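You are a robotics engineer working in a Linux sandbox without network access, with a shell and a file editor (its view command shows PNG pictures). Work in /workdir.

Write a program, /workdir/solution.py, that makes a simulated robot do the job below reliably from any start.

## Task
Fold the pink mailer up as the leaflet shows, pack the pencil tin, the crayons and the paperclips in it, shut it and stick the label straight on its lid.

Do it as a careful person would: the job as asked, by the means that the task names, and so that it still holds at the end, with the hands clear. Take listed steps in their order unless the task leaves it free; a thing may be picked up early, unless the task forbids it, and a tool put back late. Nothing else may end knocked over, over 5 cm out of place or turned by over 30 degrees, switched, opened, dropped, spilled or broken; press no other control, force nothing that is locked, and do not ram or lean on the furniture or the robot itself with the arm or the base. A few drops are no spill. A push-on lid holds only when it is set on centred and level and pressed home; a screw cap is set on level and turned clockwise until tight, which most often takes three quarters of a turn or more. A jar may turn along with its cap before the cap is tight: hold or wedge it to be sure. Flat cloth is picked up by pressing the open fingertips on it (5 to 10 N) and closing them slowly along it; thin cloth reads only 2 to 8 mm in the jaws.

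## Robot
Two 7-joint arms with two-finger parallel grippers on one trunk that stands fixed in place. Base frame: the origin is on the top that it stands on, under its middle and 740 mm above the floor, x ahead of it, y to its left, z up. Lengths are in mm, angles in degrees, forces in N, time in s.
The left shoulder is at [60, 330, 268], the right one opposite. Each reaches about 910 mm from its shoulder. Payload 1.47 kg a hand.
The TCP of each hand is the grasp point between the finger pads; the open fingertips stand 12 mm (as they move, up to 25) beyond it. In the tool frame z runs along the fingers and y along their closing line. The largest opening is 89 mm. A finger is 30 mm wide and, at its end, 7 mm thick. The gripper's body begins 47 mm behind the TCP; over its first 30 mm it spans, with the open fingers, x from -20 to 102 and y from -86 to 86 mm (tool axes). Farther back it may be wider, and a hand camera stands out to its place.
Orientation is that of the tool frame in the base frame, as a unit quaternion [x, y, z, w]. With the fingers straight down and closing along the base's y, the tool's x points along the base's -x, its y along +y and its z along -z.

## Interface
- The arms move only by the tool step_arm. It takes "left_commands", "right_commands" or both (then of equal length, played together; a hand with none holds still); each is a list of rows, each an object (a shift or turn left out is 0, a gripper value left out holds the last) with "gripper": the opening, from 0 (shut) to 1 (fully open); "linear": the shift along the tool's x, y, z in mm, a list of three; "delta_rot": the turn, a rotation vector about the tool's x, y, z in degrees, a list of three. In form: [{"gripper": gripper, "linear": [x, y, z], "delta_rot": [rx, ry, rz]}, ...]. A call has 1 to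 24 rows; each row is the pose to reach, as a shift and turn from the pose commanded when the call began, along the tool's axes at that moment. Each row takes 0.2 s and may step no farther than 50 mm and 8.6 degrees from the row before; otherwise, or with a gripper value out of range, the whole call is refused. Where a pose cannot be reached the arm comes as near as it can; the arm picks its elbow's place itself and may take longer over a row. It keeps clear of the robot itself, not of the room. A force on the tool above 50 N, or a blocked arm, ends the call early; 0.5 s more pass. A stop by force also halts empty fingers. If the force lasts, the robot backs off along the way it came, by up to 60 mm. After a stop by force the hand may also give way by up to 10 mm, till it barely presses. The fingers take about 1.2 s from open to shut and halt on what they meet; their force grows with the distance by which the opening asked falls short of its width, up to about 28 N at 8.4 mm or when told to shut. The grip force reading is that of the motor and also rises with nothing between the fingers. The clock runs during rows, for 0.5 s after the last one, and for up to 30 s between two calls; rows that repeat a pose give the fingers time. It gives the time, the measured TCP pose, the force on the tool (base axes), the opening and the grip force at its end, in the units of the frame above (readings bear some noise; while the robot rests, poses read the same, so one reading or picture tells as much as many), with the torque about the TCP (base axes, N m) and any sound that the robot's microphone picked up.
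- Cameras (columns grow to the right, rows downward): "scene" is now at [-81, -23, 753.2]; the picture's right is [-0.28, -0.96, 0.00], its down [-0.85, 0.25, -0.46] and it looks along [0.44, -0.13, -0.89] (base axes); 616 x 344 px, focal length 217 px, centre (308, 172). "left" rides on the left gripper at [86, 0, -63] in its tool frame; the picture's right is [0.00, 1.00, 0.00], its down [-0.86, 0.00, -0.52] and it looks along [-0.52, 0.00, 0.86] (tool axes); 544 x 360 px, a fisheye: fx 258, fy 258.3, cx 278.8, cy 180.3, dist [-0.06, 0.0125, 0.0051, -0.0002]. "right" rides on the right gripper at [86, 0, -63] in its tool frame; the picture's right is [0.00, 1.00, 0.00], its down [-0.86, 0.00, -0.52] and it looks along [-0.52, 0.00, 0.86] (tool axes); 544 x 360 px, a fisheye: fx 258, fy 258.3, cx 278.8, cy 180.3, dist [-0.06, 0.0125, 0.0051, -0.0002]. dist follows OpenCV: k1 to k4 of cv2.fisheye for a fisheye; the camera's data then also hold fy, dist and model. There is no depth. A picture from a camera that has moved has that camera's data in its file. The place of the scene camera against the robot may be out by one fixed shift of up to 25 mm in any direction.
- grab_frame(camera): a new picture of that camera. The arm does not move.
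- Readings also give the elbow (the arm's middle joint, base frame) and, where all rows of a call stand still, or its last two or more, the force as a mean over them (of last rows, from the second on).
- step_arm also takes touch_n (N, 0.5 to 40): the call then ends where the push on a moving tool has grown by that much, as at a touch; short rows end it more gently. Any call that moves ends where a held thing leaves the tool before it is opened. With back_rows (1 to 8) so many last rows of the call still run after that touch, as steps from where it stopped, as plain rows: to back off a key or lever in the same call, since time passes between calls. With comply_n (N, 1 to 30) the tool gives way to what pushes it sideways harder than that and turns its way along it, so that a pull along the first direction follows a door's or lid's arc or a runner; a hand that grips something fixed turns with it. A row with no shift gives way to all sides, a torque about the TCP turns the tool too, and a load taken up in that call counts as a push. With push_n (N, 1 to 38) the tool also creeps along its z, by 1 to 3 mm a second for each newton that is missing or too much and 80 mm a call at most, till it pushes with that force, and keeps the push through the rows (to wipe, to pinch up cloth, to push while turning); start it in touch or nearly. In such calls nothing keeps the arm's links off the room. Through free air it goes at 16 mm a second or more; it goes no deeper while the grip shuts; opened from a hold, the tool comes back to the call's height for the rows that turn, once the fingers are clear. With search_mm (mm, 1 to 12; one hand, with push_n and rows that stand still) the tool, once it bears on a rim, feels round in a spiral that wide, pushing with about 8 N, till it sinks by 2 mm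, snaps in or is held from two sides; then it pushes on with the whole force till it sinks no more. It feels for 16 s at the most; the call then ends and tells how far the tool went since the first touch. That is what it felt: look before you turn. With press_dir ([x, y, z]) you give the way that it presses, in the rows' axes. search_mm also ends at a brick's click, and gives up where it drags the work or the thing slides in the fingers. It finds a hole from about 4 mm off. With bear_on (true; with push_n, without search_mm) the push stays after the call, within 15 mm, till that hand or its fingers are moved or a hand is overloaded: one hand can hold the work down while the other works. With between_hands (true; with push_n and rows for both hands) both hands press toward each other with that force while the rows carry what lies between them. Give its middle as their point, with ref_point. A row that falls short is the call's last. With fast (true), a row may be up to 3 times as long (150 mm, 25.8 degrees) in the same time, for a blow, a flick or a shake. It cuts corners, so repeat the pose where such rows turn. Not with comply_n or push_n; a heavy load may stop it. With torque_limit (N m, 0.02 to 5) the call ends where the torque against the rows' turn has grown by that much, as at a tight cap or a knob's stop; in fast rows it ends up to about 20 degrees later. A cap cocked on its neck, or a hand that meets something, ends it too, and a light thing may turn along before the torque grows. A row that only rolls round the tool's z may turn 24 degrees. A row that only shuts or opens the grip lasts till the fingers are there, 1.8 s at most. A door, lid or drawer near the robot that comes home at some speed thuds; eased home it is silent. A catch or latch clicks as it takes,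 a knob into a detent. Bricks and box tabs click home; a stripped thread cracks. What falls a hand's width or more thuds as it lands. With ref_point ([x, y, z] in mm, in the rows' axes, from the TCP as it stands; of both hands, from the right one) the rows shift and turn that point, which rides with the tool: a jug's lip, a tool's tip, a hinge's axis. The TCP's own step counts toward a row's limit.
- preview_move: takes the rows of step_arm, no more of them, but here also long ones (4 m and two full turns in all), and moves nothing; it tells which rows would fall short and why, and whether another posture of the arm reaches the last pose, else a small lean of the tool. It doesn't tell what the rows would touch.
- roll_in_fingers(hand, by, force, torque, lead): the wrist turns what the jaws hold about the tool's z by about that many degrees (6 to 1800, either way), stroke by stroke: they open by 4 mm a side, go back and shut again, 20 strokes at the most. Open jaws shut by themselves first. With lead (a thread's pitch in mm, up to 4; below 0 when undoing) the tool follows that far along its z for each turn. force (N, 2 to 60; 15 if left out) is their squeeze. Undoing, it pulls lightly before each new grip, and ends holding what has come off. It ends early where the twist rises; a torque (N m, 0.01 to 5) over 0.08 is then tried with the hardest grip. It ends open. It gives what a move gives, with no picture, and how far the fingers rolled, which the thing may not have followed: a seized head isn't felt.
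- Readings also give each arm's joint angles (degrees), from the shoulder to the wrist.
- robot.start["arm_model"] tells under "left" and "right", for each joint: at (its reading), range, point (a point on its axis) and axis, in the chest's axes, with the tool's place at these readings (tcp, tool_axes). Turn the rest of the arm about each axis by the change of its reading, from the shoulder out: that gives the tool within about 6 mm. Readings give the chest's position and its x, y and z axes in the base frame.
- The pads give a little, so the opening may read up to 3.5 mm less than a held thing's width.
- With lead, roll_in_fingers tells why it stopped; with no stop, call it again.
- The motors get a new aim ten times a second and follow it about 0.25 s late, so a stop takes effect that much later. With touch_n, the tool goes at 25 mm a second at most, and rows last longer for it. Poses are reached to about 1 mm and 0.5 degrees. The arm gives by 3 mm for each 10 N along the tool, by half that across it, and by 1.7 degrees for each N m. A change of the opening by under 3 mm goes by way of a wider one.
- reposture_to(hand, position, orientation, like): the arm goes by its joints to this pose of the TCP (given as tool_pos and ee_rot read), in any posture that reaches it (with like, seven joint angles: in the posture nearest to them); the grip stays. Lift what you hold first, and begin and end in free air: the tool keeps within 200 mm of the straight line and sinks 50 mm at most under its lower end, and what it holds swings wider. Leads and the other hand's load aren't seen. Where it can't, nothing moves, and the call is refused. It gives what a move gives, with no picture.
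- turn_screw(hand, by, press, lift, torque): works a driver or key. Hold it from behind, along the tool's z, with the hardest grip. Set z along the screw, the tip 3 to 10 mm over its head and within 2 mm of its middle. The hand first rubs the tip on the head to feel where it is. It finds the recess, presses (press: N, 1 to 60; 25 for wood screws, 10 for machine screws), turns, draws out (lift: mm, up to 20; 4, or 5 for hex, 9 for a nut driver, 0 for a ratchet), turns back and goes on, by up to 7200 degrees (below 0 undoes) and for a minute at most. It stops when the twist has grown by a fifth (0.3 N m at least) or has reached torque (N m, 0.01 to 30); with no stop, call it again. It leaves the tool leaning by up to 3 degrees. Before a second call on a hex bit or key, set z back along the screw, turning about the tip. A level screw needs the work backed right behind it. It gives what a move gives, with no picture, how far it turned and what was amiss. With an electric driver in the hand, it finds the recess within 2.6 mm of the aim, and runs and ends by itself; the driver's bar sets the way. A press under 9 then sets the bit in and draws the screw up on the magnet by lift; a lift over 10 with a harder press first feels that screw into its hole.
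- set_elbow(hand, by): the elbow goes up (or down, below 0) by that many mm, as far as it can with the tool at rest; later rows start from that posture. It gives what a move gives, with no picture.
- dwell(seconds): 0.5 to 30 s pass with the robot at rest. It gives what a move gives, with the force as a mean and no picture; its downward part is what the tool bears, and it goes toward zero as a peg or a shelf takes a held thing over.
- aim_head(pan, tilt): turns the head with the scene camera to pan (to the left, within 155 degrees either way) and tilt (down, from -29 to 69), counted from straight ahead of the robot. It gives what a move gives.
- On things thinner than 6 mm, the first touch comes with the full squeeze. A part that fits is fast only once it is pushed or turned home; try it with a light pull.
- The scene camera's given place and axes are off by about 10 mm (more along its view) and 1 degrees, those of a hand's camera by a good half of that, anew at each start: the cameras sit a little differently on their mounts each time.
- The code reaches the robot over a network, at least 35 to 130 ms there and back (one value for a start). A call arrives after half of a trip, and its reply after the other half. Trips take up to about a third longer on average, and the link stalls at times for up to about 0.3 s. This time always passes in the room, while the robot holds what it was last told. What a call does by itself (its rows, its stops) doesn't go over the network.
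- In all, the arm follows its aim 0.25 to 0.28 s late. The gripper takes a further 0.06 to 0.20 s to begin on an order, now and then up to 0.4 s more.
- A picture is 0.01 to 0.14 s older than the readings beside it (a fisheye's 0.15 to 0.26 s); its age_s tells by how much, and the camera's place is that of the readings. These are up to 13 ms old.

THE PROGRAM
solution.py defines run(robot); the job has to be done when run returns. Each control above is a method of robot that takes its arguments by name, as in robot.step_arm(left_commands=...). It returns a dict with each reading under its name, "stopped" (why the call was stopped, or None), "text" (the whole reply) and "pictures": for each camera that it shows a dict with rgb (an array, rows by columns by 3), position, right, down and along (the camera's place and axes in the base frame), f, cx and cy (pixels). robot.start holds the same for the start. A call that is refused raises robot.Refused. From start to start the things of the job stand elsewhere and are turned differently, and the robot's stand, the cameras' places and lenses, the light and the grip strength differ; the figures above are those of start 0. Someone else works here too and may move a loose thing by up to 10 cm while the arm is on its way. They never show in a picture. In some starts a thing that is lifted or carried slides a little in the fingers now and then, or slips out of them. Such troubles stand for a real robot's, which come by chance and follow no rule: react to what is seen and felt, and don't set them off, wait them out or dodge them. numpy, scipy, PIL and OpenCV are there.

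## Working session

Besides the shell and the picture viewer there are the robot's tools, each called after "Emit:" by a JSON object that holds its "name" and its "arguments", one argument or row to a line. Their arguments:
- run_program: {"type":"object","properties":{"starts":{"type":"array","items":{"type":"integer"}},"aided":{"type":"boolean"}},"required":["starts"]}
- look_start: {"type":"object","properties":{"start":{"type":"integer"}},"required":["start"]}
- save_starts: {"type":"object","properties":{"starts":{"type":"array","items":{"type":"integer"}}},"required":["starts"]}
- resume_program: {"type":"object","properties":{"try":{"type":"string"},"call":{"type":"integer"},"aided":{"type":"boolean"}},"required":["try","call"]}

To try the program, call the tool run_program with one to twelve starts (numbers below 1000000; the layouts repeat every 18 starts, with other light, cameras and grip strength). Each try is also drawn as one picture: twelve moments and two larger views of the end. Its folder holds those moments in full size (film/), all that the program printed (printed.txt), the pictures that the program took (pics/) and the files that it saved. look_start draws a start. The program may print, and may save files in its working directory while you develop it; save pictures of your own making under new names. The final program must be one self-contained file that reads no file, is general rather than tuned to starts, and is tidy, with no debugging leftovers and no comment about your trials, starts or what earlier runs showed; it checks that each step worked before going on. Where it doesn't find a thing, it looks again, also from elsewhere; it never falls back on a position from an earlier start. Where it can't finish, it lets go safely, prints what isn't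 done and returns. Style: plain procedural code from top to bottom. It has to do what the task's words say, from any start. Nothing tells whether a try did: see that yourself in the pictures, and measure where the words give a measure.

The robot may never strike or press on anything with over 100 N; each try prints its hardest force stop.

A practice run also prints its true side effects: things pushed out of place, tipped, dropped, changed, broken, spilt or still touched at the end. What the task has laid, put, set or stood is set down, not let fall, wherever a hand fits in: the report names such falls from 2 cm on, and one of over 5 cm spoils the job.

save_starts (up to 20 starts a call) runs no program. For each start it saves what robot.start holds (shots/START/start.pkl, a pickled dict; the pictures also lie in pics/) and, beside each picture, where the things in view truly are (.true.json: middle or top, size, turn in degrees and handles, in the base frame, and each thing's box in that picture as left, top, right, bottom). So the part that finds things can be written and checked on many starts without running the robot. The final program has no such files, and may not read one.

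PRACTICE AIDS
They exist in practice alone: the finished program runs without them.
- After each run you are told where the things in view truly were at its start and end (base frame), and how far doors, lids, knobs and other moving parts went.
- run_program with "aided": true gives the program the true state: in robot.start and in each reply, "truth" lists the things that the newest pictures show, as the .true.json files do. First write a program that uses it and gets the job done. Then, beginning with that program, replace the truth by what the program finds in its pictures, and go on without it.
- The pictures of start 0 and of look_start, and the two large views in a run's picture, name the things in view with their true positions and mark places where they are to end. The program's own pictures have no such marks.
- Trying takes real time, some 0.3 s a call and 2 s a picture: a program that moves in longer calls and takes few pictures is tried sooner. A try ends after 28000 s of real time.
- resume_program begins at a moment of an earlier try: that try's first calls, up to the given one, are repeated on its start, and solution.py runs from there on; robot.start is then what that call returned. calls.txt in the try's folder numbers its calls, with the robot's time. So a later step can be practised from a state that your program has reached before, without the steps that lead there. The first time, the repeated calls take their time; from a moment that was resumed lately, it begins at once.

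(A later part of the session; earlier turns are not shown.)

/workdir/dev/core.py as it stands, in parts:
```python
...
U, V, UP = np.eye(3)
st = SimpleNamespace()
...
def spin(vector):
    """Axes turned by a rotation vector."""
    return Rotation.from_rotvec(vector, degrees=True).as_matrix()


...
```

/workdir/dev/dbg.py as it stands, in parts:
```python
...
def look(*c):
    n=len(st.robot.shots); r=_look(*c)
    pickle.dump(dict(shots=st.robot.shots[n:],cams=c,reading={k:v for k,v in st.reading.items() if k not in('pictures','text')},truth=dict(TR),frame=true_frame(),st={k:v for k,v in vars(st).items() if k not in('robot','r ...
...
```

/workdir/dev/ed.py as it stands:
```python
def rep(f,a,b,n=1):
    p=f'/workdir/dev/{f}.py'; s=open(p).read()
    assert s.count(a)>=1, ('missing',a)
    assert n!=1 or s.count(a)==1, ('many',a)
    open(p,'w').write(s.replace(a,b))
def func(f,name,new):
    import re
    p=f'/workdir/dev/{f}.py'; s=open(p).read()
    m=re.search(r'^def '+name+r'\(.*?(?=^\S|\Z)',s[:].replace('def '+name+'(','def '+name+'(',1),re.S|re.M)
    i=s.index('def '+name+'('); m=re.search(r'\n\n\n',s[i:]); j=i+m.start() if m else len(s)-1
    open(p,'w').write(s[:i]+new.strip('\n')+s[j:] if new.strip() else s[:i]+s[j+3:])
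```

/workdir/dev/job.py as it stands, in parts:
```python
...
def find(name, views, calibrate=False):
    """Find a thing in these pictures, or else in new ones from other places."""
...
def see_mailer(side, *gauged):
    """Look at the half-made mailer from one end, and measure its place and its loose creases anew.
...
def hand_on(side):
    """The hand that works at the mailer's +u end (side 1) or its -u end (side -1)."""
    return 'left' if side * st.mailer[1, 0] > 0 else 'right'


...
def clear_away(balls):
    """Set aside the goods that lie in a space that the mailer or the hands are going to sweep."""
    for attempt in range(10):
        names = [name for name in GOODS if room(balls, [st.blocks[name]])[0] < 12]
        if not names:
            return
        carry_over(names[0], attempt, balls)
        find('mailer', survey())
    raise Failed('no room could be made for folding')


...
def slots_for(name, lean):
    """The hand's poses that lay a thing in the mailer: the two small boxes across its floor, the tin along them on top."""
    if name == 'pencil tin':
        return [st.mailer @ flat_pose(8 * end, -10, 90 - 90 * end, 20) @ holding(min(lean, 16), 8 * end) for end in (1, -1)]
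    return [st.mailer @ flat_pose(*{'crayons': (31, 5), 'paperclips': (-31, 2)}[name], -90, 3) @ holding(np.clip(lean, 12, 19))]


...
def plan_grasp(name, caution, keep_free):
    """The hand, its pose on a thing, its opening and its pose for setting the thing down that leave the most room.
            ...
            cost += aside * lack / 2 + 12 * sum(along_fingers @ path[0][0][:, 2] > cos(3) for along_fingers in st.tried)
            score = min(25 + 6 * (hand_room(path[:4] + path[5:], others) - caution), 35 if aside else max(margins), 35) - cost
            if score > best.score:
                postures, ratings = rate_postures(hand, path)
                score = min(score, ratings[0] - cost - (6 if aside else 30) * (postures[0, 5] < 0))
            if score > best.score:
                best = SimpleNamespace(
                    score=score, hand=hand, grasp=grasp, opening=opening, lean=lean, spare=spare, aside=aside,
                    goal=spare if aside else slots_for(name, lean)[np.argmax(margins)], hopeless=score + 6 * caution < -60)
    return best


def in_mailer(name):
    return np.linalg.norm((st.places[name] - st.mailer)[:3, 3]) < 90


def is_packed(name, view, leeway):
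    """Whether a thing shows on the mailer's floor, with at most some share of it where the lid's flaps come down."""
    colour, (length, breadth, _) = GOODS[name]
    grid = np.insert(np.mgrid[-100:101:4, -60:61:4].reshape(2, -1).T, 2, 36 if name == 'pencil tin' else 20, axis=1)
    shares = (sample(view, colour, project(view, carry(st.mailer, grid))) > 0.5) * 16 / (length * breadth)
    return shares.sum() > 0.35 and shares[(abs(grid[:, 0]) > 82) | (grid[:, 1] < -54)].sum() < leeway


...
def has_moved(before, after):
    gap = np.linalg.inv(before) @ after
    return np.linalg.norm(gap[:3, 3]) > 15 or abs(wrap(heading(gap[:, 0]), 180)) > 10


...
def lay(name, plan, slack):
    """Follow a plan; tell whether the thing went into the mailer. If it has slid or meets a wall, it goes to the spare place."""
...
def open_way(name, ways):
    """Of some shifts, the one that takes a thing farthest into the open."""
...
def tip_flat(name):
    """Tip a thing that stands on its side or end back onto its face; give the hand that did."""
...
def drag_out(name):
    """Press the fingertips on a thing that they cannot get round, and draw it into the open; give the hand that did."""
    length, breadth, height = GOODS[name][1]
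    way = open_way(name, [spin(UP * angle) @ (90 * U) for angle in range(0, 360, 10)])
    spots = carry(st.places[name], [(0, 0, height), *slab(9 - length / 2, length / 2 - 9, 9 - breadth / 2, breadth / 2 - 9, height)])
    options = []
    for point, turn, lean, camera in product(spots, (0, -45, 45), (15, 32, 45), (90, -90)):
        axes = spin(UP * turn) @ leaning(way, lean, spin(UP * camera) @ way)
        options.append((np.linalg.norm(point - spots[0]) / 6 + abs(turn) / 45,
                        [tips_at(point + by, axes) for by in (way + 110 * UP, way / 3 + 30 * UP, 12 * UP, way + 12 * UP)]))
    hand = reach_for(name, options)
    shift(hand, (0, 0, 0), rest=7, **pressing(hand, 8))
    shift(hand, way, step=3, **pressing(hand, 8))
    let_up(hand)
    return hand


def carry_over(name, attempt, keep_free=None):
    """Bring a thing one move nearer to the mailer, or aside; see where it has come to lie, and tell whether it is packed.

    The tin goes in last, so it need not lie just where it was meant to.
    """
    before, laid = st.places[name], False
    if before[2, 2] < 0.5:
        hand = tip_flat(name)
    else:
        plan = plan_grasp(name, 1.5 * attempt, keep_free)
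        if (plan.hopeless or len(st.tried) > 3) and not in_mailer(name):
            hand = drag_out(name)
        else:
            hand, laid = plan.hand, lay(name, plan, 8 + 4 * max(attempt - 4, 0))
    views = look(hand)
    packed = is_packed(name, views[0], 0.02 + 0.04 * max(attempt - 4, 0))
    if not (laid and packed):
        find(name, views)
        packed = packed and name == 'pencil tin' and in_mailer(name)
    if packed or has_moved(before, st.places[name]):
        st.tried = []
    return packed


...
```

Emit:
{"name": "run_program", "arguments": {
  "starts": [102,67,106],
  "aided": true
}}

```text
start 102: the program ran to its end; ended at 924 s after 517 calls; force stops 0; side effects: none; picture: runs/078_start102/film.png
truly, at the start (base frame, mm): pink mailer middle [243.0, 150.0, 2.0], turned 61.0 degrees; pencil tin middle [34.0, -206.0, 8.0], turned 162.0 degrees; pink mailer inside top [239.0, 152.0, 3.0], turned 61.0 degrees; crayons middle [194.0, -182.0, 9.0], turned 3.0 degrees; paperclips middle [346.0, -170.0, 8.0], turned 34.0 degrees; pink mailer left front ear middle [264.0, -16.0, 2.0], turned to -0.0 degrees (shut 90.0, open 0.0); pink mailer front wall middle [331.0, 100.0, 2.0], turned to 0.0 degrees (shut 90.0, open 0.0); pink mailer right inner wall middle [354.0, 348.0, 2.0], turned to 0.0 degrees (shut 90.0, open 0.0); pink mailer right wall top middle [334.0, 313.0, 2.0], turned to 0.0 degrees (shut 90.0, open 0.0); pink mailer right outer wall middle [314.0, 277.0, 2.0], turned to -0.0 degrees (shut 90.0, open 0.0); pink mailer right front ear middle [395.0, 218.0, 2.0], turned to -0.0 degrees (shut 90.0, open 0.0); pink mailer left outer wall middle [171.0, 22.0, 2.0], turned to -0.0 degrees (shut 90.0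, open 0.0); pink mailer right back ear middle [221.0, 316.0, 2.0], turned to 0.0 degrees (shut 90.0, open 0.0); pink mailer left wall top middle [151.0, -13.0, 2.0], turned to 0.0 degrees (shut 90.0, open 0.0); pink mailer left inner wall middle [131.0, -48.0, 2.0], turned to 0.0 degrees (shut 90.0, open 0.0); pink mailer right lid wing middle [128.0, 358.0, 2.0], turned to 0.0 degrees (shut 90.0, open 0.0)
truly, at the end (base frame, mm): label middle [126.0, 480.0, 75.0], turned 76.0 degrees; pink mailer right wall top middle [352.0, 156.0, 77.0], turned to 88.0 degrees (shut 90.0, open 0.0); pink mailer right outer wall middle [351.0, 160.0, 39.0], turned to 89.6 degrees (shut 90.0, open 0.0); pink mailer right inner wall middle [352.0, 153.0, 40.0], turned to 91.5 degrees (shut 90.0, open 0.0); pink mailer right lid wing middle [351.0, 143.0, 46.0], turned to 100.3 degrees (shut 90.0, open 0.0); pink mailer left wall top middle [364.0, -54.0, 77.0], turned to 87.4 degrees (shut 90.0, open 0.0); pink mailer lid middle [358.0, 51.0, 74.0], turned to 91.1 degrees (shut 90.0, open 0.0); pink mailer left outer wall middle [364.0, -57.0, 39.0], turned to 89.6 degrees (shut 90.0, open 0.0); pink mailer front wall middle [422.0, 55.0, 39.0], turned to 89.3 degrees (shut 90.0, open 0.0); pink mailer tuck flap middle [419.0, 55.0, 38.0], turned to 88.6 degrees (shut 90.0, open 0.0); pink mailer left inner wall middle [364.0, -50.0, 40.0], turned to 92.0 degrees (shut 90.0, open 0.0); label feeder middle [94.0, 488.0, 38.0], turned 76.0 degrees; pink mailer back wall middle [295.0, 48.0, 39.0], turned to 91.0 degrees (shut 90.0, open 0.0)
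truly, parts that move: pink mailer left front ear turns from 90 (shut) to 0 (open) degrees: -0 at the start, -6.7 to 148 on the way, 89.6 at the end; pink mailer front wall turns from 90 (shut) to 0 (open) degrees: 0 at the start, 0 to 139.4 on the way, 89.3 at the end; pink mailer right inner wall turns from 90 (shut) to 0 (open) degrees: 0 at the start, 0 to 132.5 on the way, 91.5 at the end; pink mailer right wall top turns from 90 (shut) to 0 (open) degrees: 0 at the start, 0 to 90.7 on the way, 88 at the end; pink mailer right outer wall turns from 90 (shut) to 0 (open) degrees: -0 at the start, -0.1 to 90.4 on the way, 89.6 at the end; pink mailer right front ear turns from 90 (shut) to 0 (open) degrees: -0 at the start, -6.7 to 149.2 on the way, 89.6 at the end; pink mailer left outer wall turns from 90 (shut) to 0 (open) degrees: -0 at the start, -0.1 to 90.3 on the way, 89.6 at the end; pink mailer right back ear turns from 90 (shut) to 0 (open) degrees: 0 at the start, -73.6 to 155.7 on the way, 89.6 at the end
The mailer is folded, packed, shut and labelled.

start 67: the program ran to its end; ended at 857 s after 485 calls; force stops 1, the hardest at 50 N; side effects: order crayons was dropped, not set down; order clips was dropped, not set down; crayons was let fall 9 cm into its place; paperclips was let fall 11 cm into its place; picture: runs/078_start67/film.png
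truly, at the start (base frame, mm): pink mailer middle [278.0, 188.0, 2.0], turned 75.0 degrees; pencil tin middle [94.0, -230.0, 8.0], turned 175.0 degrees; pink mailer inside top [274.0, 189.0, 3.0], turned 75.0 degrees; crayons middle [279.0, -212.0, 9.0], turned 172.0 degrees; paperclips middle [333.0, -125.0, 8.0], turned -100.0 degrees; label middle [48.0, 537.0, 75.0], turned 59.0 degrees; pink mailer right inner wall middle [336.0, 407.0, 2.0], turned to 0.0 degrees (shut 90.0, open 0.0); pink mailer right wall top middle [326.0, 368.0, 2.0], turned to 0.0 degrees (shut 90.0, open 0.0); pink mailer right front ear middle [409.0, 292.0, 2.0], turned to -0.0 degrees (shut 90.0, open 0.0); pink mailer right outer wall middle [315.0, 329.0, 2.0], turned to -0.0 degrees (shut 90.0, open 0.0); pink mailer right back ear middle [215.0, 343.0, 2.0], turned to 0.0 degrees (shut 90.0, open 0.0); pink mailer left front ear middle [341.0, 33.0, 2.0], turned to -0.0 degrees (shut 90.0, open 0.0); pink mailer front wall middle [376.0, 162.0, 2.0], turned to 0.0 degrees (shut 90.0, open 0.0); pink mailer right lid wing middle [115.0, 360.0, 2.0], turned to 0.0 degrees (shut 90.0, open 0.0); pink mailer left outer wall middle [241.0, 47.0, 2.0], turned to -0.0 degrees (shut 90.0, open 0.0); pink mailer left wall top middle [231.0, 7.0, 2.0], turned to 0.0 degrees (shut 90.0, open 0.0)
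truly, at the end (base frame, mm): pink mailer middle [368.0, 63.0, 2.0], turned 76.0 degrees; pencil tin middle [94.0, -230.0, 8.0], turned 175.0 degrees; pink mailer inside top [365.0, 63.0, 3.0], turned 76.0 degrees; crayons middle [372.0, 102.0, 12.0], turned -13.0 degrees; paperclips middle [349.0, -7.0, 11.0], turned 170.0 degrees; label middle [48.0, 537.0, 75.0], turned 59.0 degrees; pink mailer right lid wing middle [334.0, 200.0, 139.0], turned to 0.1 degrees (shut 90.0, open 0.0); pink mailer tuck flap middle [304.0, 78.0, 235.0], turned to 0.5 degrees (shut 90.0, open 0.0); pink mailer right wall top middle [393.0, 165.0, 77.0], turned to 86.1 degrees (shut 90.0, open 0.0); pink mailer lid middle [305.0, 78.0, 139.0], turned to 0.3 degrees (shut 90.0, open 0.0)
truly, parts that move: pink mailer right inner wall turns from 90 (shut) to 0 (open) degrees: 0 at the start, 0 to 132 on the way, 93.4 at the end; pink mailer right wall top turns from 90 (shut) to 0 (open) degrees: 0 at the start, 0 to 88.1 on the way, 86.1 at the end; pink mailer right front ear turns from 90 (shut) to 0 (open) degrees: -0 at the start, -6 to 147.9 on the way, 89.6 at the end; pink mailer right outer wall turns from 90 (shut) to 0 (open) degrees: -0 at the start, -0.1 to 90.4 on the way, 89.6 at the end; pink mailer right back ear turns from 90 (shut) to 0 (open) degrees: 0 at the start, -70.2 to 157.3 on the way, 89.6 at the end; pink mailer left front ear turns from 90 (shut) to 0 (open) degrees: -0 at the start, -6 to 148.4 on the way, 89.6 at the end; pink mailer front wall turns from 90 (shut) to 0 (open) degrees: 0 at the start, 0 to 138.8 on the way, 89.6 at the end; pink mailer right lid wing turns from 90 (shut) to 0 (open) degrees: 0 at the start, 0 to 0.1 on the way, 0.1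 at the end
Stopped: the paperclips could not be found. Not done: packing it, shutting it, sticking the label on.

start 106: the program ran to its end; ended at 807 s after 492 calls; force stops 3, the hardest at 50 N; side effects: order crayons was dropped, not set down; order clips was dropped, not set down; crayons was let fall 9 cm into its place; paperclips was let fall 11 cm into its place; picture: runs/078_start106/film.png
truly, at the start (base frame, mm): pink mailer middle [246.0, -178.0, 2.0], turned 75.0 degrees; pencil tin middle [188.0, -563.0, 8.0], turned 171.0 degrees; pink mailer inside top [242.0, -177.0, 3.0], turned 75.0 degrees; crayons middle [101.0, -664.0, 9.0], turned 150.0 degrees; paperclips middle [313.0, -427.0, 8.0], turned -11.0 degrees; label middle [23.0, 141.0, 75.0], turned 54.0 degrees; pink mailer right front ear middle [378.0, -75.0, 2.0], turned to -0.0 degrees (shut 90.0, open 0.0); pink mailer right wall top middle [295.0, 2.0, 2.0], turned to 0.0 degrees (shut 90.0, open 0.0); pink mailer right outer wall middle [284.0, -37.0, 2.0], turned to -0.0 degrees (shut 90.0, open 0.0); pink mailer right inner wall middle [306.0, 41.0, 2.0], turned to 0.0 degrees (shut 90.0, open 0.0); pink mailer front wall middle [344.0, -205.0, 2.0], turned to 0.0 degrees (shut 90.0, open 0.0); pink mailer right back ear middle [184.0, -23.0, 2.0], turned to 0.0 degrees (shut 90.0, open 0.0); pink mailer back wall middle [148.0, -151.0, 2.0], turned to -0.0 degrees (shut 90.0, open 0.0); pink mailer right lid wing middle [84.0, -4.0, 2.0], turned to 0.0 degrees (shut 90.0, open 0.0); pink mailer left front ear middle [307.0, -334.0, 2.0], turned to -0.0 degrees (shut 90.0, open 0.0)
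truly, at the end (base frame, mm): pink mailer middle [175.0, -74.0, 2.0], turned 84.0 degrees; pencil tin middle [188.0, -563.0, 8.0], turned 171.0 degrees; pink mailer inside top [171.0, -73.0, 3.0], turned 84.0 degrees; crayons middle [164.0, -47.0, 12.0], turned 174.0 degrees; paperclips middle [144.0, -145.0, 11.0], turned -6.0 degrees; label middle [23.0, 141.0, 75.0], turned 54.0 degrees
truly, parts that move: pink mailer right front ear turns from 90 (shut) to 0 (open) degrees: -0 at the start, -6.5 to 146.3 on the way, 89.6 at the end; pink mailer right wall top turns from 90 (shut) to 0 (open) degrees: 0 at the start, 0 to 94.9 on the way, 94.9 at the end; pink mailer right outer wall turns from 90 (shut) to 0 (open) degrees: -0 at the start, -0.2 to 90.2 on the way, 89.6 at the end; pink mailer right inner wall turns from 90 (shut) to 0 (open) degrees: 0 at the start, 0 to 110.1 on the way, 84.5 at the end; pink mailer front wall turns from 90 (shut) to 0 (open) degrees: 0 at the start, 0 to 139.1 on the way, 87.9 at the end; pink mailer right back ear turns from 90 (shut) to 0 (open) degrees: 0 at the start, -73.3 to 162 on the way, 89.6 at the end; pink mailer back wall turns from 90 (shut) to 0 (open) degrees: -0 at the start, -1 to 160.7 on the way, 85.8 at the end; pink mailer right lid wing turns from 90 (shut) to 0 (open) degrees: 0 at the start, -2.8 to 3 on the way, -2.8 at the end
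Stopped: the paperclips could not be found. Not done: packing it, shutting it, sticking the label on.
```

```bash
cd /workdir && for s in 67 106; do echo == $s; sed -n '/FAULT/,$p' runs/078_start$s/out.txt | cut -c1-170 | head -50; done
```

```text
== 67
FAULT drop inside
#321 596s spot crayo ok q0.87 e(-0,0,-0) d(-2,2,0.3)  
#321 596s plan_grasp crayo left lean12 60 s-9 d(-2,2,0.3)  
#328 606s spot crayo ok q0.73 e(-1,0,-0) d(-2,2,0.3)  
#335 617s slide_in_fingers crayo 0 d(-1,1,0.2)  
#342 628s pack crayo at[32.  5. 12.] yaw-89 tilt0 d(-1,1,0.3)  
#342 628s plan_grasp paper left lean12 66 s35 d(-1,1,0.3)  
#350 641s spot paper ok q0.93 e(1,0,1) d(-1,1,0.2)  
#358 654s slide_in_fingers paper 0 d(-1,1,0.2)  
  #360 EXTRA {'heard': 'thud'}
FAULT drop inside
#366 663s spot paper ok q0.68 e(3,-1,1) d(-1,1,0.2)  
#366 663s plan_grasp paper left lean12 60 s-41 d(-1,1,0.2)  
#373 673s spot paper ok q0.57 e(1,-0,0) d(-1,1,0.2)  
#381 686s spot paper ok q0.51 e(1,2,2) d(-18,-1,-1.1)  
#381 686s plan_grasp paper left lean12 60 s-51 d(-18,-1,-1.1)  
#386 691s spot paper ok q0.68 e(1,-1,-0) d(-18,-1,-1.1)  
#394 709s spot paper ok q0.68 e(1,-1,0) d(-18,-4,-3.7) -t94 -i86 
#394 709s plan_grasp paper left lean2 60 s-69 d(-18,-4,-3.7)  
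#399 715s spot paper ok q0.64 e(2,-1,1) d(-18,-4,-3.7)  
#407 733s spot paper ok q0.67 e(2,-1,-0) d(-11,-9,-4.9)  
#407 733s plan_grasp paper left lean19 60 s-82 d(-11,-9,-4.9)  
#412 740s spot paper ok q0.56 e(1,-1,1) d(-11,-9,-4.9)  
#420 753s spot paper ok q0.52 e(-0,1,3) d(-22,-10,-9.7)  
#420 753s plan_grasp paper left lean12 80 s-86 d(-22,-10,-9.7)  
#426 762s spot paper ok q0.53 e(1,2,2) d(-22,-10,-9.7)  
  #429 STOP stopped in row 1 (left hand): the force on the tool passed its limit at 50 N (the readings are from after the stop); the commanded
#433 775s spot paper ok q0.52 e(2,2,3) d(-41,-8,-11.8)  
#433 775s plan_grasp paper left lean12 66 s-85 d(-41,-8,-11.8)  
#439 783s spot paper ok q0.56 e(1,-1,1) d(-41,-8,-11.8)  
#447 795s spot paper ok q0.57 e(1,3,4) d(-61,-8,-17.6)  
#447 795s plan_grasp paper right lean2 80 s-100 d(-61,-8,-17.6)  
#455 812s spot paper NO q0.35 d(-61,-8,-17.6)  
#459 818s spot paper NO q0.29 d(-61,-8,-17.6)  
#467 830s spot paper NO q0.01 d(-60,-8,-17.8)  
#473 839s spot paper NO q0.51 d(-61,-8,-17.6)  
#479 847s spot paper NO q0.30 d(-60,-8,-17.7)  
Stopped: the paperclips could not be found. Not done: packing it, shutting it, sticking the label on.
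end 857 real 1036 cpu 79
== 106
FAULT drop inside
#312 548s spot crayo ok q0.83 e(-0,0,-1) d(1,1,0.0)  
#312 548s plan_grasp crayo right lean12 60 s-11 d(1,1,0.0)  
#318 556s spot crayo ok q0.69 e(-2,1,-0) d(1,1,0.0)  
#326 568s slide_in_fingers crayo 6 d(2,-4,-0.6)  
#333 578s pack crayo at[30. -0. 12.] yaw91 tilt0 d(2,-4,-0.6)  
#333 578s plan_grasp paper right lean12 66 s35 d(2,-4,-0.6)  
#339 586s spot paper ok q0.54 e(1,-1,0) d(2,-4,-0.6)  
#347 600s slide_in_fingers paper 2 d(2,-4,-0.6)  
  #349 EXTRA {'heard': 'thud'}
FAULT drop inside
#355 609s spot paper ok q0.70 e(1,-1,-0) d(2,-4,-0.6)  
#355 609s plan_grasp paper right lean12 60 s-32 d(2,-4,-0.6)  
#361 616s spot paper ok q0.69 e(-1,-1,-0) d(2,-4,-0.6)  
#369 628s spot paper ok q0.57 e(-1,1,3) d(-2,-5,-0.9)  
#369 628s plan_grasp paper right lean12 60 s-84 d(-2,-5,-0.9)  
#374 634s spot paper ok q0.53 e(-0,0,-0) d(-2,-5,-0.9)  
#382 646s spot paper NO q0.34 d(29,-12,-5.1) -t83 -i96 
#389 656s spot paper NO q0.00 d(29,-12,-5.0)  
#395 665s spot paper ok q0.47 e(-4,-0,-1) d(29,-12,-5.0)  
#395 665s plan_grasp paper right lean2 60 s-21 d(29,-12,-5.0)  
#402 677s spot paper ok q0.75 e(-0,-1,0) d(29,-12,-5.1)  
  #403 STOP stopped in row 4 (right hand): the force on the tool passed its limit at 50 N (the readings are from after the stop); the commande
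#407 682s spot paper ok q0.70 e(-1,-0,0) d(25,-13,-5.1) -t94 -i86 
#407 682s plan_grasp paper right lean12 60 s-45 d(25,-13,-5.1)  
#412 687s spot paper ok q0.70 e(-1,-0,-0) d(25,-13,-5.1)  
#420 702s spot paper ok q0.74 e(-0,-0,1) d(17,-19,-10.3)  
#420 702s plan_grasp paper right lean2 60 s-82 d(17,-19,-10.3)  
  #423 STOP stopped (right hand): the force on the tool passed its limit at 50 N (the readings are from after the stop); the commanded pose is
#429 714s spot paper ok q0.56 e(10,-4,0) d(15,-20,-11.4) z15 tilt11 L5 T49 R[2.4,-0.7,6.1]
  #430 STOP stopped in row 3 (right hand): the force on the tool passed its limit at 50 N (the readings are from after the stop); the commande
#434 720s spot paper NO q0.00 d(7,-24,-15.3) z23 tilt19 F88 B84 L24 T36 -t87 -i93 R[-0.8,-0.2,2.2]
#443 733s spot paper NO q0.00 d(5,-27,-16.0) L11 T20 
#449 742s spot paper ok q0.52 e(1,1,-0) d(5,-28,-16.0) L16 
#449 742s plan_grasp paper right lean2 60 s-96 d(5,-28,-16.0)  
#458 756s spot paper NO q0.00 d(33,86,-0.5) L37 T62 R[0.1,-1.0,1.9]
#465 768s spot paper NO q0.00 d(38,135,-2.2) L51 T34 -t91 -i89 -w-6 +t95 
#474 781s spot paper NO q0.00 d(38,135,-2.0)  
#480 790s spot paper NO q0.17 d(38,135,-2.2) B86 +i84 +w-3 
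#486 797s spot paper NO q0.18 d(38,135,-2.2)  
Stopped: the paperclips could not be found. Not done: packing it, shutting it, sticking the label on.
end 807 real 1009 cpu 81
```

```bash
cd /workdir && sed -n '/^def hand_on/,/^def tip_height/p;/^def draw_in/,/^# ----/p;/^def crease_tuck_flap/,/^# ----/p' dev/job.py
```

```text
def hand_on(side):
    """The hand that works at the mailer's +u end (side 1) or its -u end (side -1)."""
    return 'left' if side * st.mailer[1, 0] > 0 else 'right'


def tip_height(hand):
def draw_in(side, place):
    """Slide the mailer to a place by the wall that a hand holds."""
    move(hand_on(side), moved_to(place, [(st.aim[hand_on(side)], 0)]), step=12)
    st.mailer = place


def fold_mailer():
    turn_blank()
    side = 1 if (-st.blocks['leaflet'][0][1, 3] if leaflet_ahead() else st.mailer[1, 3]) > 0 else -1
    near, far = hand_on(side), hand_on(-side)
    way = raise_front_wall(side)
    park(far)
    move_to_workplace(side, way)
    break_long_creases(side)
    raise_back_wall(-side)
    crease_back_wall(-side)
    if leaflet_ahead():
        fold_ears(side, 'back ear')
        take_front_wall(side)
        step_aside(-side)
        draw_in(side, inner_place(side))
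        leave_front_wall(side)
        see_mailer(side)
        hold_flap(side)
        fold_ears(side, 'front ear')
    else:
        fold_ears(side, 'back ear', 'front ear')
    raise_side(side, 0)
    take_front_wall(side)
    let_up(far)
    raise_side(-side, -34)
    roll_side(-side)
    grip(far, 0)
    leave_front_wall(side)
    roll_side(side)
    grip(near, 0)
    grip(far, 30)
    let_up(far)
    park(far)
    draw_in(side, inner_place(side, 120, 130))
    grip(near, 30)
    let_up(near)
    see_mailer(side)


# ---------------------------------------------------------------- packing
def crease_tuck_flap(side):
    hand = hand_on(side)
    for _ in range(3):
        fold = [on_tuck_flap(side, -angle / 14, angle, 0) for angle in np.linspace(0, 132, 14)]
        clear = on_tuck_flap(side, 0, 0, 70, 100)
        travel(hand, [clear, *fold[::4], fold[-1]])
        move(hand, [on_tuck_flap(side, 0, 0, 70)])
        grip(hand, 0)
        if holds_card(hand):
            overbend(hand, fold, 4)
            move(hand, fold[:8:-1] + [on_tuck_flap(side, 0, 76, 0)])
            grip(hand, 25)
            move(hand, [on_tuck_flap(side, 0, 76, 25, 100)])
            st.folds['tuck'] = 70
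            return
        grip(hand, 70)
        move(hand, [clear])
        see_mailer(side)
    raise Failed('the tuck flap could not be folded')


def fold_wing(side):
    hand = hand_on(side)
    for _ in range(3):
        path = [behind_wing(side, angle) for angle in np.linspace(0, 170, 18)]
        way = [offset(path[0], (side * out, back, up)) for out, back, up in ((70, 10, 50), (55, 42, 20), (0, 42, 0))]
        travel(hand, way + path[1::4])
        move(hand, way)
        overbend(hand, path, 5)
        move(hand, path[:7:-1] + [offset(path[8], (side * 50, 0, 40))])
        st.folds['wing', side] = 96
        if see_mailer(side, ('wing', side)) > 84:
            return
    raise Failed('a wing of the lid could not be folded in')


def hold_ridge(side):
    """Press on the top of a side wall with a hand that lies nearly level, out of the lid's way."""
    hand = hand_on(side)
    down, = on_mailer(tips_at((side * 102, -30, 85), leaning(side * U, 72, -V)))
    travel(hand, [offset(down, (side * 70, 0, 30)), down])
    move(hand, [above(down, 12), above(down, 3)])
    bear_down(hand, 12)


def lower_lid(side):
    """One finger brings the lid down while the other keeps the tuck flap curled in, till it is behind the front wall."""
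    hand = hand_on(side)
    first = over_lid(side, 0, 108, -38, 62)
    way = [offset(first, (0, 35, up)) for up in (80, 10)] + [first]
    path = [tucking(side, *row) for row in ((3, 85, -27), (6, 98, -18), (10, 108, -10), (20, 113, -2), (30, 113, 4), (40, 114, 10))]
    travel(hand, way + path[::2] + [tucking(side, 62, 113, 20), over_lid(side, 90, 70, 0, 84)])
    move(hand, way)
    for waypoint in path:
        move(hand, [waypoint], step=15)
    for tuck in (118, 124, 130):
        for row in ((50, tuck, 15), (56, tuck, 18), (62, tuck, 20), (67, tuck, 18, 40), (73, tuck - 3, 13, 28), (78, 110, 8, 16)):
            move(hand, [tucking(side, *row)], step=15, rest=2)
            if force(hand)[2] > 9:
                break
        else:
            return
        move(hand, [tucking(side, lid, tuck + 6, lean) for lid, lean in ((52, 16), (42, 11))], step=8, rest=3)
    raise Failed('the tuck flap did not go in behind the front wall')


def press_lid_home(side):
    """The other hand makes way; one finger presses the lid down, and the second pushes the front wall upright."""
    hand = hand_on(side)
    move(hand, [over_lid(side, 78, 68, 4, 80)], step=15)
    shift(OTHER[hand], 12 * UP, step=6)
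    shift(OTHER[hand], st.mailer[:3, :3] @ (-side * 80, 0, 30))
    move(hand, [over_lid(side, *row) for row in ((88, 70, 0, 84), (90, 68, 14, 84))], step=6)
    move(hand, [over_lid(side, 90.5, 66, 14, opening) for opening in (80, 74, 70, 66)], rest=5)
    move(hand, [over_lid(side, 90, 66, 14, opening) for opening in (70, 74, 80)], rest=2)
    let_up(hand, 60)


def shut_mailer():
    side = 1 if st.mailer[1, 3] > 0 else -1
    near, far = hand_on(side), hand_on(-side)
    park(near)
    see_mailer(-side)
    take_front_wall(side, 20)
    park(far)
    draw_in(side, inner_place(side, 50, 130))
    see_mailer(-side)
    crease_tuck_flap(-side)
    fold_wing(-side)
    leave_front_wall(side)
    park(near)
    take_front_wall(-side, 20)
    fold_wing(side)
    hold_ridge(side)
    leave_front_wall(-side)
    lower_lid(-side)
    press_lid_home(-side)
    st.folds.update({'front': 90, 'back': 90, 'lid': 90, 'tuck': 90, ('wing', 1): 95, ('wing', -1): 95})
    st.locked.update(set(st.folds) - {'lid'})
    down = pushing(np.array([0, -40, 76]), UP, tool_axes(-UP, -side * U))
    move(far, [above(down, 70)])
    move(far, [above(down, 5)], step=10)
    bear_down(far, 8)
    height = tip_height(far)
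    let_up(far)
    park(near)
    if see_mailer(-side, 'lid') < 78 or height > 79:
        raise Failed('the lid did not go home')


# ---------------------------------------------------------------- labelling
```

```bash
cd /workdir && cat > /tmp/e.py <<'EOF'
import sys; sys.path.insert(0,'/workdir/dev')
from ed import *
func('job','carry_over','''
def carry_over(name, attempt, keep_free=None):
    """Bring a thing one move nearer to the mailer, or aside; see where it has come to lie, and tell whether it is packed."""
    before, was_inside, laid = st.places[name], in_mailer(name), False
    if not lies_flat(name):
        hand = tip_flat(name)
    else:
        plan = plan_grasp(name, 1.5 * attempt, keep_free)
        if plan.hopeless or len(st.tried) > 3:
            hand = drag_out(name)
        else:
            hand, laid = plan.hand, lay(name, plan, 8 + 4 * max(attempt - 4, 0))
    views = look(hand)
    if was_inside:
        see_mailer(1 if hand == hand_on(1) else -1)
    packed = is_packed(name, views[0], 0.02 + 0.04 * max(attempt - 4, 0))
    if not (laid and packed):
        find(name, views)
        packed = packed and in_mailer(name) and lies_flat(name)
    if packed or has_moved(before, st.places[name]):
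        st.tried = []
    return packed
''')
rep('job','''def is_packed(name''','''def lies_flat(name):
    return st.places[name][2, 2] > 0.5


def is_packed(name''')
rep('job','''    way = open_way(name, [spin(UP * angle) @ (90 * U) for angle in range(0, 360, 10)])
''','''    if in_mailer(name):
        way = (slots_for(name, 12)[0] - st.places[name])[:3, 3] * (1, 1, 0)
    else:
        way = open_way(name, [spin(UP * angle) @ (90 * U) for angle in range(0, 360, 10)])
''')
rep('job','''[np.argmax(margins)], hopeless=score + 6 * caution < -60)''','''[np.argmax(margins)],
                    hopeless=score + 6 * caution < (-25 if in_mailer(name) else -60))''')
EOF
python /tmp/e.py; ./b core see job dbg x8; cat dev/dbg.py | tail -50
```

```text
05:19:50
        if 'back wall' in TR and TR['back wall']['t']!=now and n in TR and TR[n]['t']==now:
            q=carry(np.linalg.inv(B if T is None else T),TR[n]['pivot']); TR['back wall']=dict(TR['back wall'],t=now+1e-9,now=heading((q[1]-64,q[2]-1.5))); break
    ch=[n for n in SH if n in TR and abs(TR[n]['now']-SHOWN.get(n,0))>2]
    a=' '.join(f"{SH[n]}{TR[n]['now']:.0f}" for n in ch); SHOWN.update({n:TR[n]['now'] for n in ch})
    f=' '.join(h[0].upper()+str((B[:3,:3].T@force(h)).round(1).tolist()).replace(' ','') for h in HANDS if np.linalg.norm(force(h))>(.4 if 'overb' in tag else 2))
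    P(f"#{st.robot.n} {now:.0f}s {tag} {s} {a} {f}")
    EV.append(dict(n=st.robot.n,t=now,tag=tag,err=E,truth=dict(TR),mailer=B,folds=dict(st.folds),F={h:B[:3,:3].T@force(h) for h in HANDS}))
    STATES[st.robot.n]=pickle.dumps({k:v for k,v in vars(st).items() if k not in('robot','reading')})
    if m and m['centre'][2]<-10: raise Failed('fell')
def key(k): return k[0] if isinstance(k,str) else '-+'[k[1]>0]+k[0][0]
def hook(name):
    g=globals()[name]
    def f(*a,**k):
        n0=len(FIT); r=g(*a,**k); x=' '.join(str(v)[:5] for v in a[:1] if isinstance(v,(str,int)))
        if isinstance(r,(bool,np.bool_)): x+=' ok' if r else ' NO'
        if name=='see_mailer': x+=f" q{FIT[-1]:.2f}{'!'*(len(FIT)-n0-1)} <"+' '.join(f'{key(n)}{v:.0f}' for n,v in st.folds.items() if n in a[1:])+'>'
        if name=='spot':
            x+=f' q{max(FIT[n0:]):.2f}'
            if r and a[0] in TR: t=TR[a[0]]; p=st.places[a[0]]; x+=' e(%.0f,%.0f,%.0f)'%(*(p[:2,3]-t['centre'][:2]),wrap(heading(p[:,0])-t['yaw'],360 if a[0]=='label' else 180))+f' z{p[2,3]:.0f}'*bool(p[2,3]>1)
        if name=='feel_edge': x+=' bite%.0f z%.1f'%(r[0],tip_height(a[0]))
        if name=='choose_workplace': x+=' %.0f,%.0f,%.0f'%(*r[-1][:2,3],heading(r[-1][:,0]))+' gap%.0f'%min(room((carry(p,np.vstack([np.linspace(f,np.roll(f,1,0),20).reshape(-1,3) for f in mailer_faces({'front':90})])+7*UP)[None],0),list(st.blocks.values()))[0] for p in r)
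        if name=='turn_blank': x+=' %.0f,%.0f,%.0f'%(*st.mailer[:2,3],heading(st.mailer[:,0]))+(' leaflet %s %.0f'%(st.blocks['leaflet'][0][:3,3].round(),heading(st.blocks['leaflet'][0][:,0])) if 'leaflet' in st.blocks else '')
        if name=='see_label': x+=' q%.2f %s'%(FIT[-1],None if r is None else r.round(1))
        if name=='plan_peeling': x+=str(r)
        if name=='plan_grasp': x+=f' {r.hand} lean{r.lean} {r.opening} s{r.score:.0f}'+(' ASIDE%.0f,%.0f'%tuple(r.goal[:2,3]))*r.aside
        if name=='slide_in_fingers': x+=f' {r}'
        if name in('pack','stick_label','peel_label'):
            t=TR.get(a[0] if a else 'label')
            if t: x+=f" at{carry(np.linalg.inv(st.mailer),t['centre']).round()} yaw{wrap(t['yaw']-heading(st.mailer[:,0])):.0f} tilt{t['tilt']}"
        D(name+' '+x); return r
    globals()[name]=f
for _n in 'slide_in_fingers tip_flat drag_out hold_floor turn_blank spot see_mailer take_front_wall overbend feel_edge prise raise_front_wall choose_workplace move_to_workplace fold_ears_at raise_side right_lid roll_side pack crease_tuck_flap lower_lid press_lid_home plan_grasp plan_peeling see_label peel_label stick_label'.split(): hook(_n)
_fit=fit_outline
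def fit_outline(*a,**k):
    r=_fit(*a,**k); FIT.append(r[1]); return r
_look=look
def look(*c):
    n=len(st.robot.shots); r=_look(*c)
    pickle.dump(dict(shots=st.robot.shots[n:],cams=c,reading={k:v for k,v in st.reading.items() if k not in('pictures','text')},truth=dict(TR),frame=true_frame(),st={k:v for k,v in vars(st).items() if k not in('robot','reading')}),open(f'look{st.robot.n:03d}.pkl','wb')); return r
_run=run
def run(robot):
    t0=_time.time(); robot=Spy(robot); bp=builtins.print
    globals()['print']=lambda *a:(bp(*a),P(*a))
    try:
        if RESUME:
            vars(st).update(pickle.loads(RESUME)); st.robot=robot; wait(0.5); resumed()
        else: _run(robot)
    except Exception: P(traceback.format_exc()[-900:])
    P('end',round(robot.t),'real',round(_time.time()-t0),'cpu',round(_time.process_time()))
    pickle.dump(LOG,open('log.pkl','wb')); pickle.dump((EV,STATES),open('ev.pkl','wb'))
```

Emit:
{"name": "run_program", "arguments": {
  "starts": [67,106],
  "aided": true
}}

```text
start 67: the program ran to its end; ended at 899 s after 485 calls; force stops 0; side effects: order pencils was dropped, not set down; order crayons was dropped, not set down; order clips was dropped, not set down; pencil tin was let fall 6 cm into its place; crayons was let fall 9 cm into its place; paperclips was let fall 11 cm into its place; picture: runs/079_start67/film.png
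truly, at the start (base frame, mm): pink mailer middle [278.0, 188.0, 2.0], turned 75.0 degrees; pencil tin middle [94.0, -230.0, 8.0], turned 175.0 degrees; pink mailer inside top [274.0, 189.0, 3.0], turned 75.0 degrees; crayons middle [279.0, -212.0, 9.0], turned 172.0 degrees; paperclips middle [333.0, -125.0, 8.0], turned -100.0 degrees; label middle [48.0, 537.0, 75.0], turned 59.0 degrees; pink mailer right inner wall middle [336.0, 407.0, 2.0], turned to 0.0 degrees (shut 90.0, open 0.0); pink mailer right wall top middle [326.0, 368.0, 2.0], turned to 0.0 degrees (shut 90.0, open 0.0); pink mailer right front ear middle [409.0, 292.0, 2.0], turned to -0.0 degrees (shut 90.0, open 0.0); pink mailer right outer wall middle [315.0, 329.0, 2.0], turned to -0.0 degrees (shut 90.0, open 0.0); pink mailer right back ear middle [215.0, 343.0, 2.0], turned to 0.0 degrees (shut 90.0, open 0.0); pink mailer left front ear middle [341.0, 33.0, 2.0], turned to -0.0 degrees (shut 90.0, open 0.0); pink mailer front wall middle [376.0, 162.0, 2.0], turned to 0.0 degrees (shut 90.0, open 0.0); pink mailer right lid wing middle [115.0, 360.0, 2.0], turned to 0.0 degrees (shut 90.0, open 0.0); pink mailer left outer wall middle [241.0, 47.0, 2.0], turned to -0.0 degrees (shut 90.0, open 0.0); pink mailer left wall top middle [231.0, 7.0, 2.0], turned to 0.0 degrees (shut 90.0, open 0.0)
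truly, at the end (base frame, mm): label middle [48.0, 537.0, 75.0], turned 59.0 degrees; pink mailer right wall top middle [349.0, 155.0, 77.0], turned to 86.2 degrees (shut 90.0, open 0.0); pink mailer right outer wall middle [349.0, 159.0, 39.0], turned to 89.7 degrees (shut 90.0, open 0.0); pink mailer right inner wall middle [349.0, 152.0, 40.0], turned to 93.2 degrees (shut 90.0, open 0.0); pink mailer right lid wing middle [349.0, 143.0, 46.0], turned to 98.8 degrees (shut 90.0, open 0.0); pink mailer left wall top middle [364.0, -54.0, 77.0], turned to 82.0 degrees (shut 90.0, open 0.0); pink mailer lid middle [356.0, 50.0, 74.0], turned to 91.0 degrees (shut 90.0, open 0.0); pink mailer left outer wall middle [365.0, -58.0, 39.0], turned to 89.7 degrees (shut 90.0, open 0.0); pink mailer front wall middle [421.0, 55.0, 39.0], turned to 89.3 degrees (shut 90.0, open 0.0); pink mailer tuck flap middle [418.0, 55.0, 38.0], turned to 88.6 degrees (shut 90.0, open 0.0); pink mailer left inner wall middle [364.0, -51.0, 41.0], turned to 97.4 degrees (shut 90.0, open 0.0)
truly, parts that move: pink mailer right inner wall turns from 90 (shut) to 0 (open) degrees: 0 at the start, 0 to 131.1 on the way, 93.2 at the end; pink mailer right wall top turns from 90 (shut) to 0 (open) degrees: 0 at the start, 0 to 89.1 on the way, 86.2 at the end; pink mailer right front ear turns from 90 (shut) to 0 (open) degrees: -0 at the start, -5.6 to 146.7 on the way, 89.6 at the end; pink mailer right outer wall turns from 90 (shut) to 0 (open) degrees: -0 at the start, -0.1 to 90.4 on the way, 89.7 at the end; pink mailer right back ear turns from 90 (shut) to 0 (open) degrees: 0 at the start, -72.9 to 157.9 on the way, 89.6 at the end; pink mailer left front ear turns from 90 (shut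) to 0 (open) degrees: -0 at the start, -5.6 to 148.5 on the way, 89.6 at the end; pink mailer front wall turns from 90 (shut) to 0 (open) degrees: 0 at the start, 0 to 138.5 on the way, 89.3 at the end; pink mailer right lid wing turns from 90 (shut) to 0 (open) degrees: 0 at the start, 0 to 169.4 on the way, 98.8 at the end
The mailer is folded, packed, shut and labelled.

start 106: the program ran to its end; ended at 847 s after 481 calls; force stops 0; side effects: order pencils was dropped, not set down; order crayons was dropped, not set down; order clips was dropped, not set down; pencil tin was let fall 7 cm into its place; crayons was let fall 9 cm into its place; paperclips was let fall 11 cm into its place; picture: runs/079_start106/film.png
truly, at the start (base frame, mm): pink mailer middle [246.0, -178.0, 2.0], turned 75.0 degrees; pencil tin middle [188.0, -563.0, 8.0], turned 171.0 degrees; pink mailer inside top [242.0, -177.0, 3.0], turned 75.0 degrees; crayons middle [101.0, -664.0, 9.0], turned 150.0 degrees; paperclips middle [313.0, -427.0, 8.0], turned -11.0 degrees; label middle [23.0, 141.0, 75.0], turned 54.0 degrees; pink mailer right front ear middle [378.0, -75.0, 2.0], turned to -0.0 degrees (shut 90.0, open 0.0); pink mailer right wall top middle [295.0, 2.0, 2.0], turned to 0.0 degrees (shut 90.0, open 0.0); pink mailer right outer wall middle [284.0, -37.0, 2.0], turned to -0.0 degrees (shut 90.0, open 0.0); pink mailer right inner wall middle [306.0, 41.0, 2.0], turned to 0.0 degrees (shut 90.0, open 0.0); pink mailer front wall middle [344.0, -205.0, 2.0], turned to 0.0 degrees (shut 90.0, open 0.0); pink mailer right back ear middle [184.0, -23.0, 2.0], turned to 0.0 degrees (shut 90.0, open 0.0); pink mailer back wall middle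 [148.0, -151.0, 2.0], turned to -0.0 degrees (shut 90.0, open 0.0); pink mailer right lid wing middle [84.0, -4.0, 2.0], turned to 0.0 degrees (shut 90.0, open 0.0); pink mailer left front ear middle [307.0, -334.0, 2.0], turned to -0.0 degrees (shut 90.0, open 0.0)
truly, at the end (base frame, mm): label middle [23.0, 141.0, 75.0], turned 54.0 degrees; pink mailer left wall top middle [299.0, -155.0, 77.0], turned to 86.8 degrees (shut 90.0, open 0.0); pink mailer left outer wall middle [299.0, -159.0, 39.0], turned to 89.6 degrees (shut 90.0, open 0.0); pink mailer left inner wall middle [299.0, -151.0, 40.0], turned to 92.7 degrees (shut 90.0, open 0.0); pink mailer left lid wing middle [299.0, -143.0, 46.0], turned to 98.6 degrees (shut 90.0, open 0.0); pink mailer right wall top middle [312.0, 55.0, 77.0], turned to 85.1 degrees (shut 90.0, open 0.0); pink mailer lid middle [305.0, -50.0, 74.0], turned to 91.1 degrees (shut 90.0, open 0.0); pink mailer front wall middle [370.0, -54.0, 39.0], turned to 89.3 degrees (shut 90.0, open 0.0); pink mailer right outer wall middle [313.0, 58.0, 39.0], turned to 89.7 degrees (shut 90.0, open 0.0); pink mailer right inner wall middle [312.0, 51.0, 40.0], turned to 94.3 degrees (shut 90.0, open 0.0); pink mailer right lid wing middle [311.0, 43.0, 46.0], turned to 97.4 degrees (shut 90.0, open 0.0)
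truly, parts that move: pink mailer right front ear turns from 90 (shut) to 0 (open) degrees: -0 at the start, -6.1 to 147.3 on the way, 89.6 at the end; pink mailer right wall top turns from 90 (shut) to 0 (open) degrees: 0 at the start, 0 to 86.9 on the way, 85.1 at the end; pink mailer right outer wall turns from 90 (shut) to 0 (open) degrees: -0 at the start, -0.2 to 90.4 on the way, 89.7 at the end; pink mailer right inner wall turns from 90 (shut) to 0 (open) degrees: 0 at the start, 0 to 131.1 on the way, 94.3 at the end; pink mailer front wall turns from 90 (shut) to 0 (open) degrees: 0 at the start, 0 to 138.8 on the way, 89.3 at the end; pink mailer right back ear turns from 90 (shut) to 0 (open) degrees: 0 at the start, -71 to 161.3 on the way, 89.6 at the end; pink mailer back wall turns from 90 (shut) to 0 (open) degrees: -0 at the start, -0.6 to 160 on the way, 91 at the end; pink mailer right lid wing turns from 90 (shut) to 0 (open) degrees: 0 at the start, -0.9 to 169.1 on the way, 97.4 at the end
The mailer is folded, packed, shut and labelled.
```

```bash
cd /workdir && for s in 67 106; do echo == $s; sed -n '/FAULT/,/pack penci/p' runs/079_start$s/out.txt | cut -c1-130 | head -40; done; for s in 104 107; do echo == $s; grep -E "FAULT|tip_flat|drag_out|pack |STOP|Stopped" runs/077_start$s/out.txt | cut -c1-130; done
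```

```text
== 67
FAULT drop inside
#320 597s spot crayo ok q0.88 e(0,0,-0) d(-1,2,0.3)  
#320 597s pack crayo at[46.  1. 12.] yaw-90 tilt0 d(-1,2,0.3)  
#320 597s plan_grasp paper left lean12 66 s35 d(-1,2,0.3)  
#326 606s spot paper ok q0.92 e(1,0,0) d(-2,2,0.3)  
#334 619s slide_in_fingers paper 2 d(-2,2,0.3)  
  #336 EXTRA {'heard': 'thud'}
FAULT drop inside
#342 628s spot paper ok q0.68 e(2,-0,-0) d(-2,2,0.3)  
#342 628s pack paper at[-50.   5.  11.] yaw91 tilt0 d(-2,2,0.3)  
#342 628s plan_grasp penci left lean28 66 s14 ASIDE274,-180 d(-2,2,0.3)  
#348 638s spot penci ok q0.86 e(-3,1,-1) d(-2,2,0.3)  
#355 650s spot penci ok q0.49 e(-1,-3,3) d(-2,2,0.3)  
#355 650s plan_grasp penci right lean40 66 s-71 ASIDE394,-173 d(-2,2,0.3)  
#364 678s drag_out penci d(-2,2,0.3)  
#366 679s spot penci ok q0.77 e(1,1,-0) d(-2,2,0.3)  
#366 679s plan_grasp penci left lean12 66 s35 d(-2,2,0.3)  
#372 692s spot penci ok q0.75 e(0,0,-0) d(-1,2,0.3)  
#380 705s slide_in_fingers penci 6 d(-2,2,0.3)  
FAULT drop inside
#388 714s spot penci ok q0.71 e(-0,7,-0) d(-2,2,0.3)  
#388 714s pack penci at[17.  0. 28.] yaw-1 tilt1 d(-2,2,0.3)  
== 106
FAULT drop inside
#326 588s spot crayo ok q0.83 e(-0,-0,-0) d(1,1,0.2)  
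#326 588s pack crayo at[45.  1. 12.] yaw90 tilt0 d(1,1,0.2)  
#326 588s plan_grasp paper right lean12 66 s35 d(1,1,0.2)  
#332 597s spot paper ok q0.54 e(1,-1,0) d(1,1,0.1)  
#340 612s slide_in_fingers paper 0 d(1,1,0.1)  
  #342 EXTRA {'heard': 'thud'}
FAULT drop inside
#348 620s spot paper ok q0.71 e(1,-2,0) d(1,1,0.1)  
#348 620s pack paper at[-51.   2.  11.] yaw-91 tilt0 d(1,1,0.1)  
#348 620s plan_grasp penci right lean12 66 s35 d(1,1,0.1)  
#354 629s spot penci ok q0.86 e(-2,-1,0) d(1,1,0.1)  
#362 642s slide_in_fingers penci 0 d(1,1,0.2)  
FAULT drop inside
#370 651s spot penci ok q0.81 e(-0,-5,-0) d(1,1,0.2)  
#370 651s plan_grasp penci right lean19 60 s-53 d(1,1,0.2)  
#376 666s drag_out penci d(2,1,-0.0) +i94 
#383 672s see_mailer -1 q0.93 <> d(1,1,-0.0)  
#383 672s spot penci ok q0.80 e(-8,-4,1) d(1,1,-0.0)  
#383 672s pack penci at[ 20. -12.  28.] yaw-180 tilt1 d(1,1,-0.0)  
== 104
  #225 STOP stopped in row 5 (left hand): the held thing left the tool; the commanded pose is now the measured one
  #228 STOP stopped in row 4 (left hand): the held thing left the tool; the commanded pose is now the measured one
  #232 STOP stopped in row 3 (left hand): the held thing left the tool; the commanded pose is now the measured one
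FAULT stand [200.0, -580.0, 9.0] 0
#332 600s pack crayo at[30.  8. 12.] yaw-90 tilt0 d(2,1,-0.1)  
FAULT stand [321.0, -406.0, 8.0] 0
#372 657s pack paper at[-34.   1.  11.] yaw-90 tilt0 d(-0,1,0.0)  
FAULT stand [214.0, -561.0, 63.0] 90
#398 705s tip_flat penci d(-0,1,-0.0)  
#421 741s pack penci at[ 11. -12.  28.] yaw-0 tilt180 d(0,-2,-0.5)  
== 107
FAULT stand [354.0, -244.0, 9.0] 0
#313 588s pack crayo at[33.  1. 12.] yaw-90 tilt0 d(1,-1,-0.6)  
FAULT stand [302.0, -281.0, 8.0] 0
#355 651s pack paper at[-30.   4.  11.] yaw-90 tilt0 d(3,-1,-1.2)  
FAULT stand [310.0, -244.0, 8.0] 0
#395 711s pack penci at[  5. -10.  28.] yaw0 tilt1 d(4,-5,-1.0)  
  #464 STOP stopped in row 2 (right hand): the held thing left the tool; the commanded pose is now the measured one
  #471 STOP stopped in row 3 (right hand): the held thing left the tool; the commanded pose is now the measured one
```

```bash
cd /workdir && cat dev/lk.py; ls runs/079_start67/ | tr '\n' ' ' | cut -c1-900
```

```text
"""offline access to lookNNN.pkl"""
import sys,pickle,numpy as np,cv2
sys.path.insert(0,'/workdir'); import solution as S
from solution import *
from PIL import Image
class R:
    def grab_frame(s,camera): return {'pictures':{camera:s.shots.pop(0)}}
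def lk(run,n,state=True):
    d=pickle.load(open(f'/workdir/runs/{run}/look{n:03d}.pkl','rb'))
    if state: vars(st).update(d['st'])
    st.reading=d['reading']; st.robot=R(); st.robot.shots=list(d['shots']); lk.d=d
    vs=[take_picture(c) for c in d['cams']]
    for v,s in zip(vs,d['shots']): v.rgb=s['rgb']/200
    return vs
def draw(view,faces=None,colour=None,scale=1):
    im=np.uint8(np.clip(view.rgb*200,0,255)) if colour is None else np.uint8(np.repeat(view.looks[colour][...,None],3,2)*255)
    im=cv2.resize(im,None,fx=scale,fy=scale)
    for f in faces or []:
        rim=np.linspace(f,np.roll(f,-1,0),8,endpoint=False,axis=1).reshape(-1,3)
        cv2.polylines(im,[np.int32(((project(view,rim)+.5)*scale-.5).clip(-3000,3000)*16)],True,(0,255,0),1,cv2.LINE_AA,4)
    return im
def show(ims,cols=2):
    h=max(i.shape[0] for i in ims); w=max(i.shape[1] for i in ims); o=np.zeros((h*-(-len(ims)//cols),w*cols,3),np.uint8)
    for k,i in enumerate(ims): o[k//cols*h:k//cols*h+i.shape[0],k%cols*w:k%cols*w+i.shape[1]]=i
    Image.fromarray(o).save('/workdir/pics/a.png')
calls.txt ev.pkl film film.png log.pkl look009.pkl look012.pkl look015.pkl look018.pkl look022.pkl look025.pkl look028.pkl look035.pkl look046.pkl look052.pkl look068.pkl look123.pkl look134.pkl look152.pkl look167.pkl look191.pkl look214.pkl look244.pkl look295.pkl look303.pkl look312.pkl look320.pkl look326.pkl look334.pkl look342.pkl look348.pkl look355.pkl look366.pkl look372.pkl look380.pkl look388.pkl look394.pkl look404.pkl look426.pkl look444.pkl look484.pkl out.txt pics printed.txt solution.py 
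```

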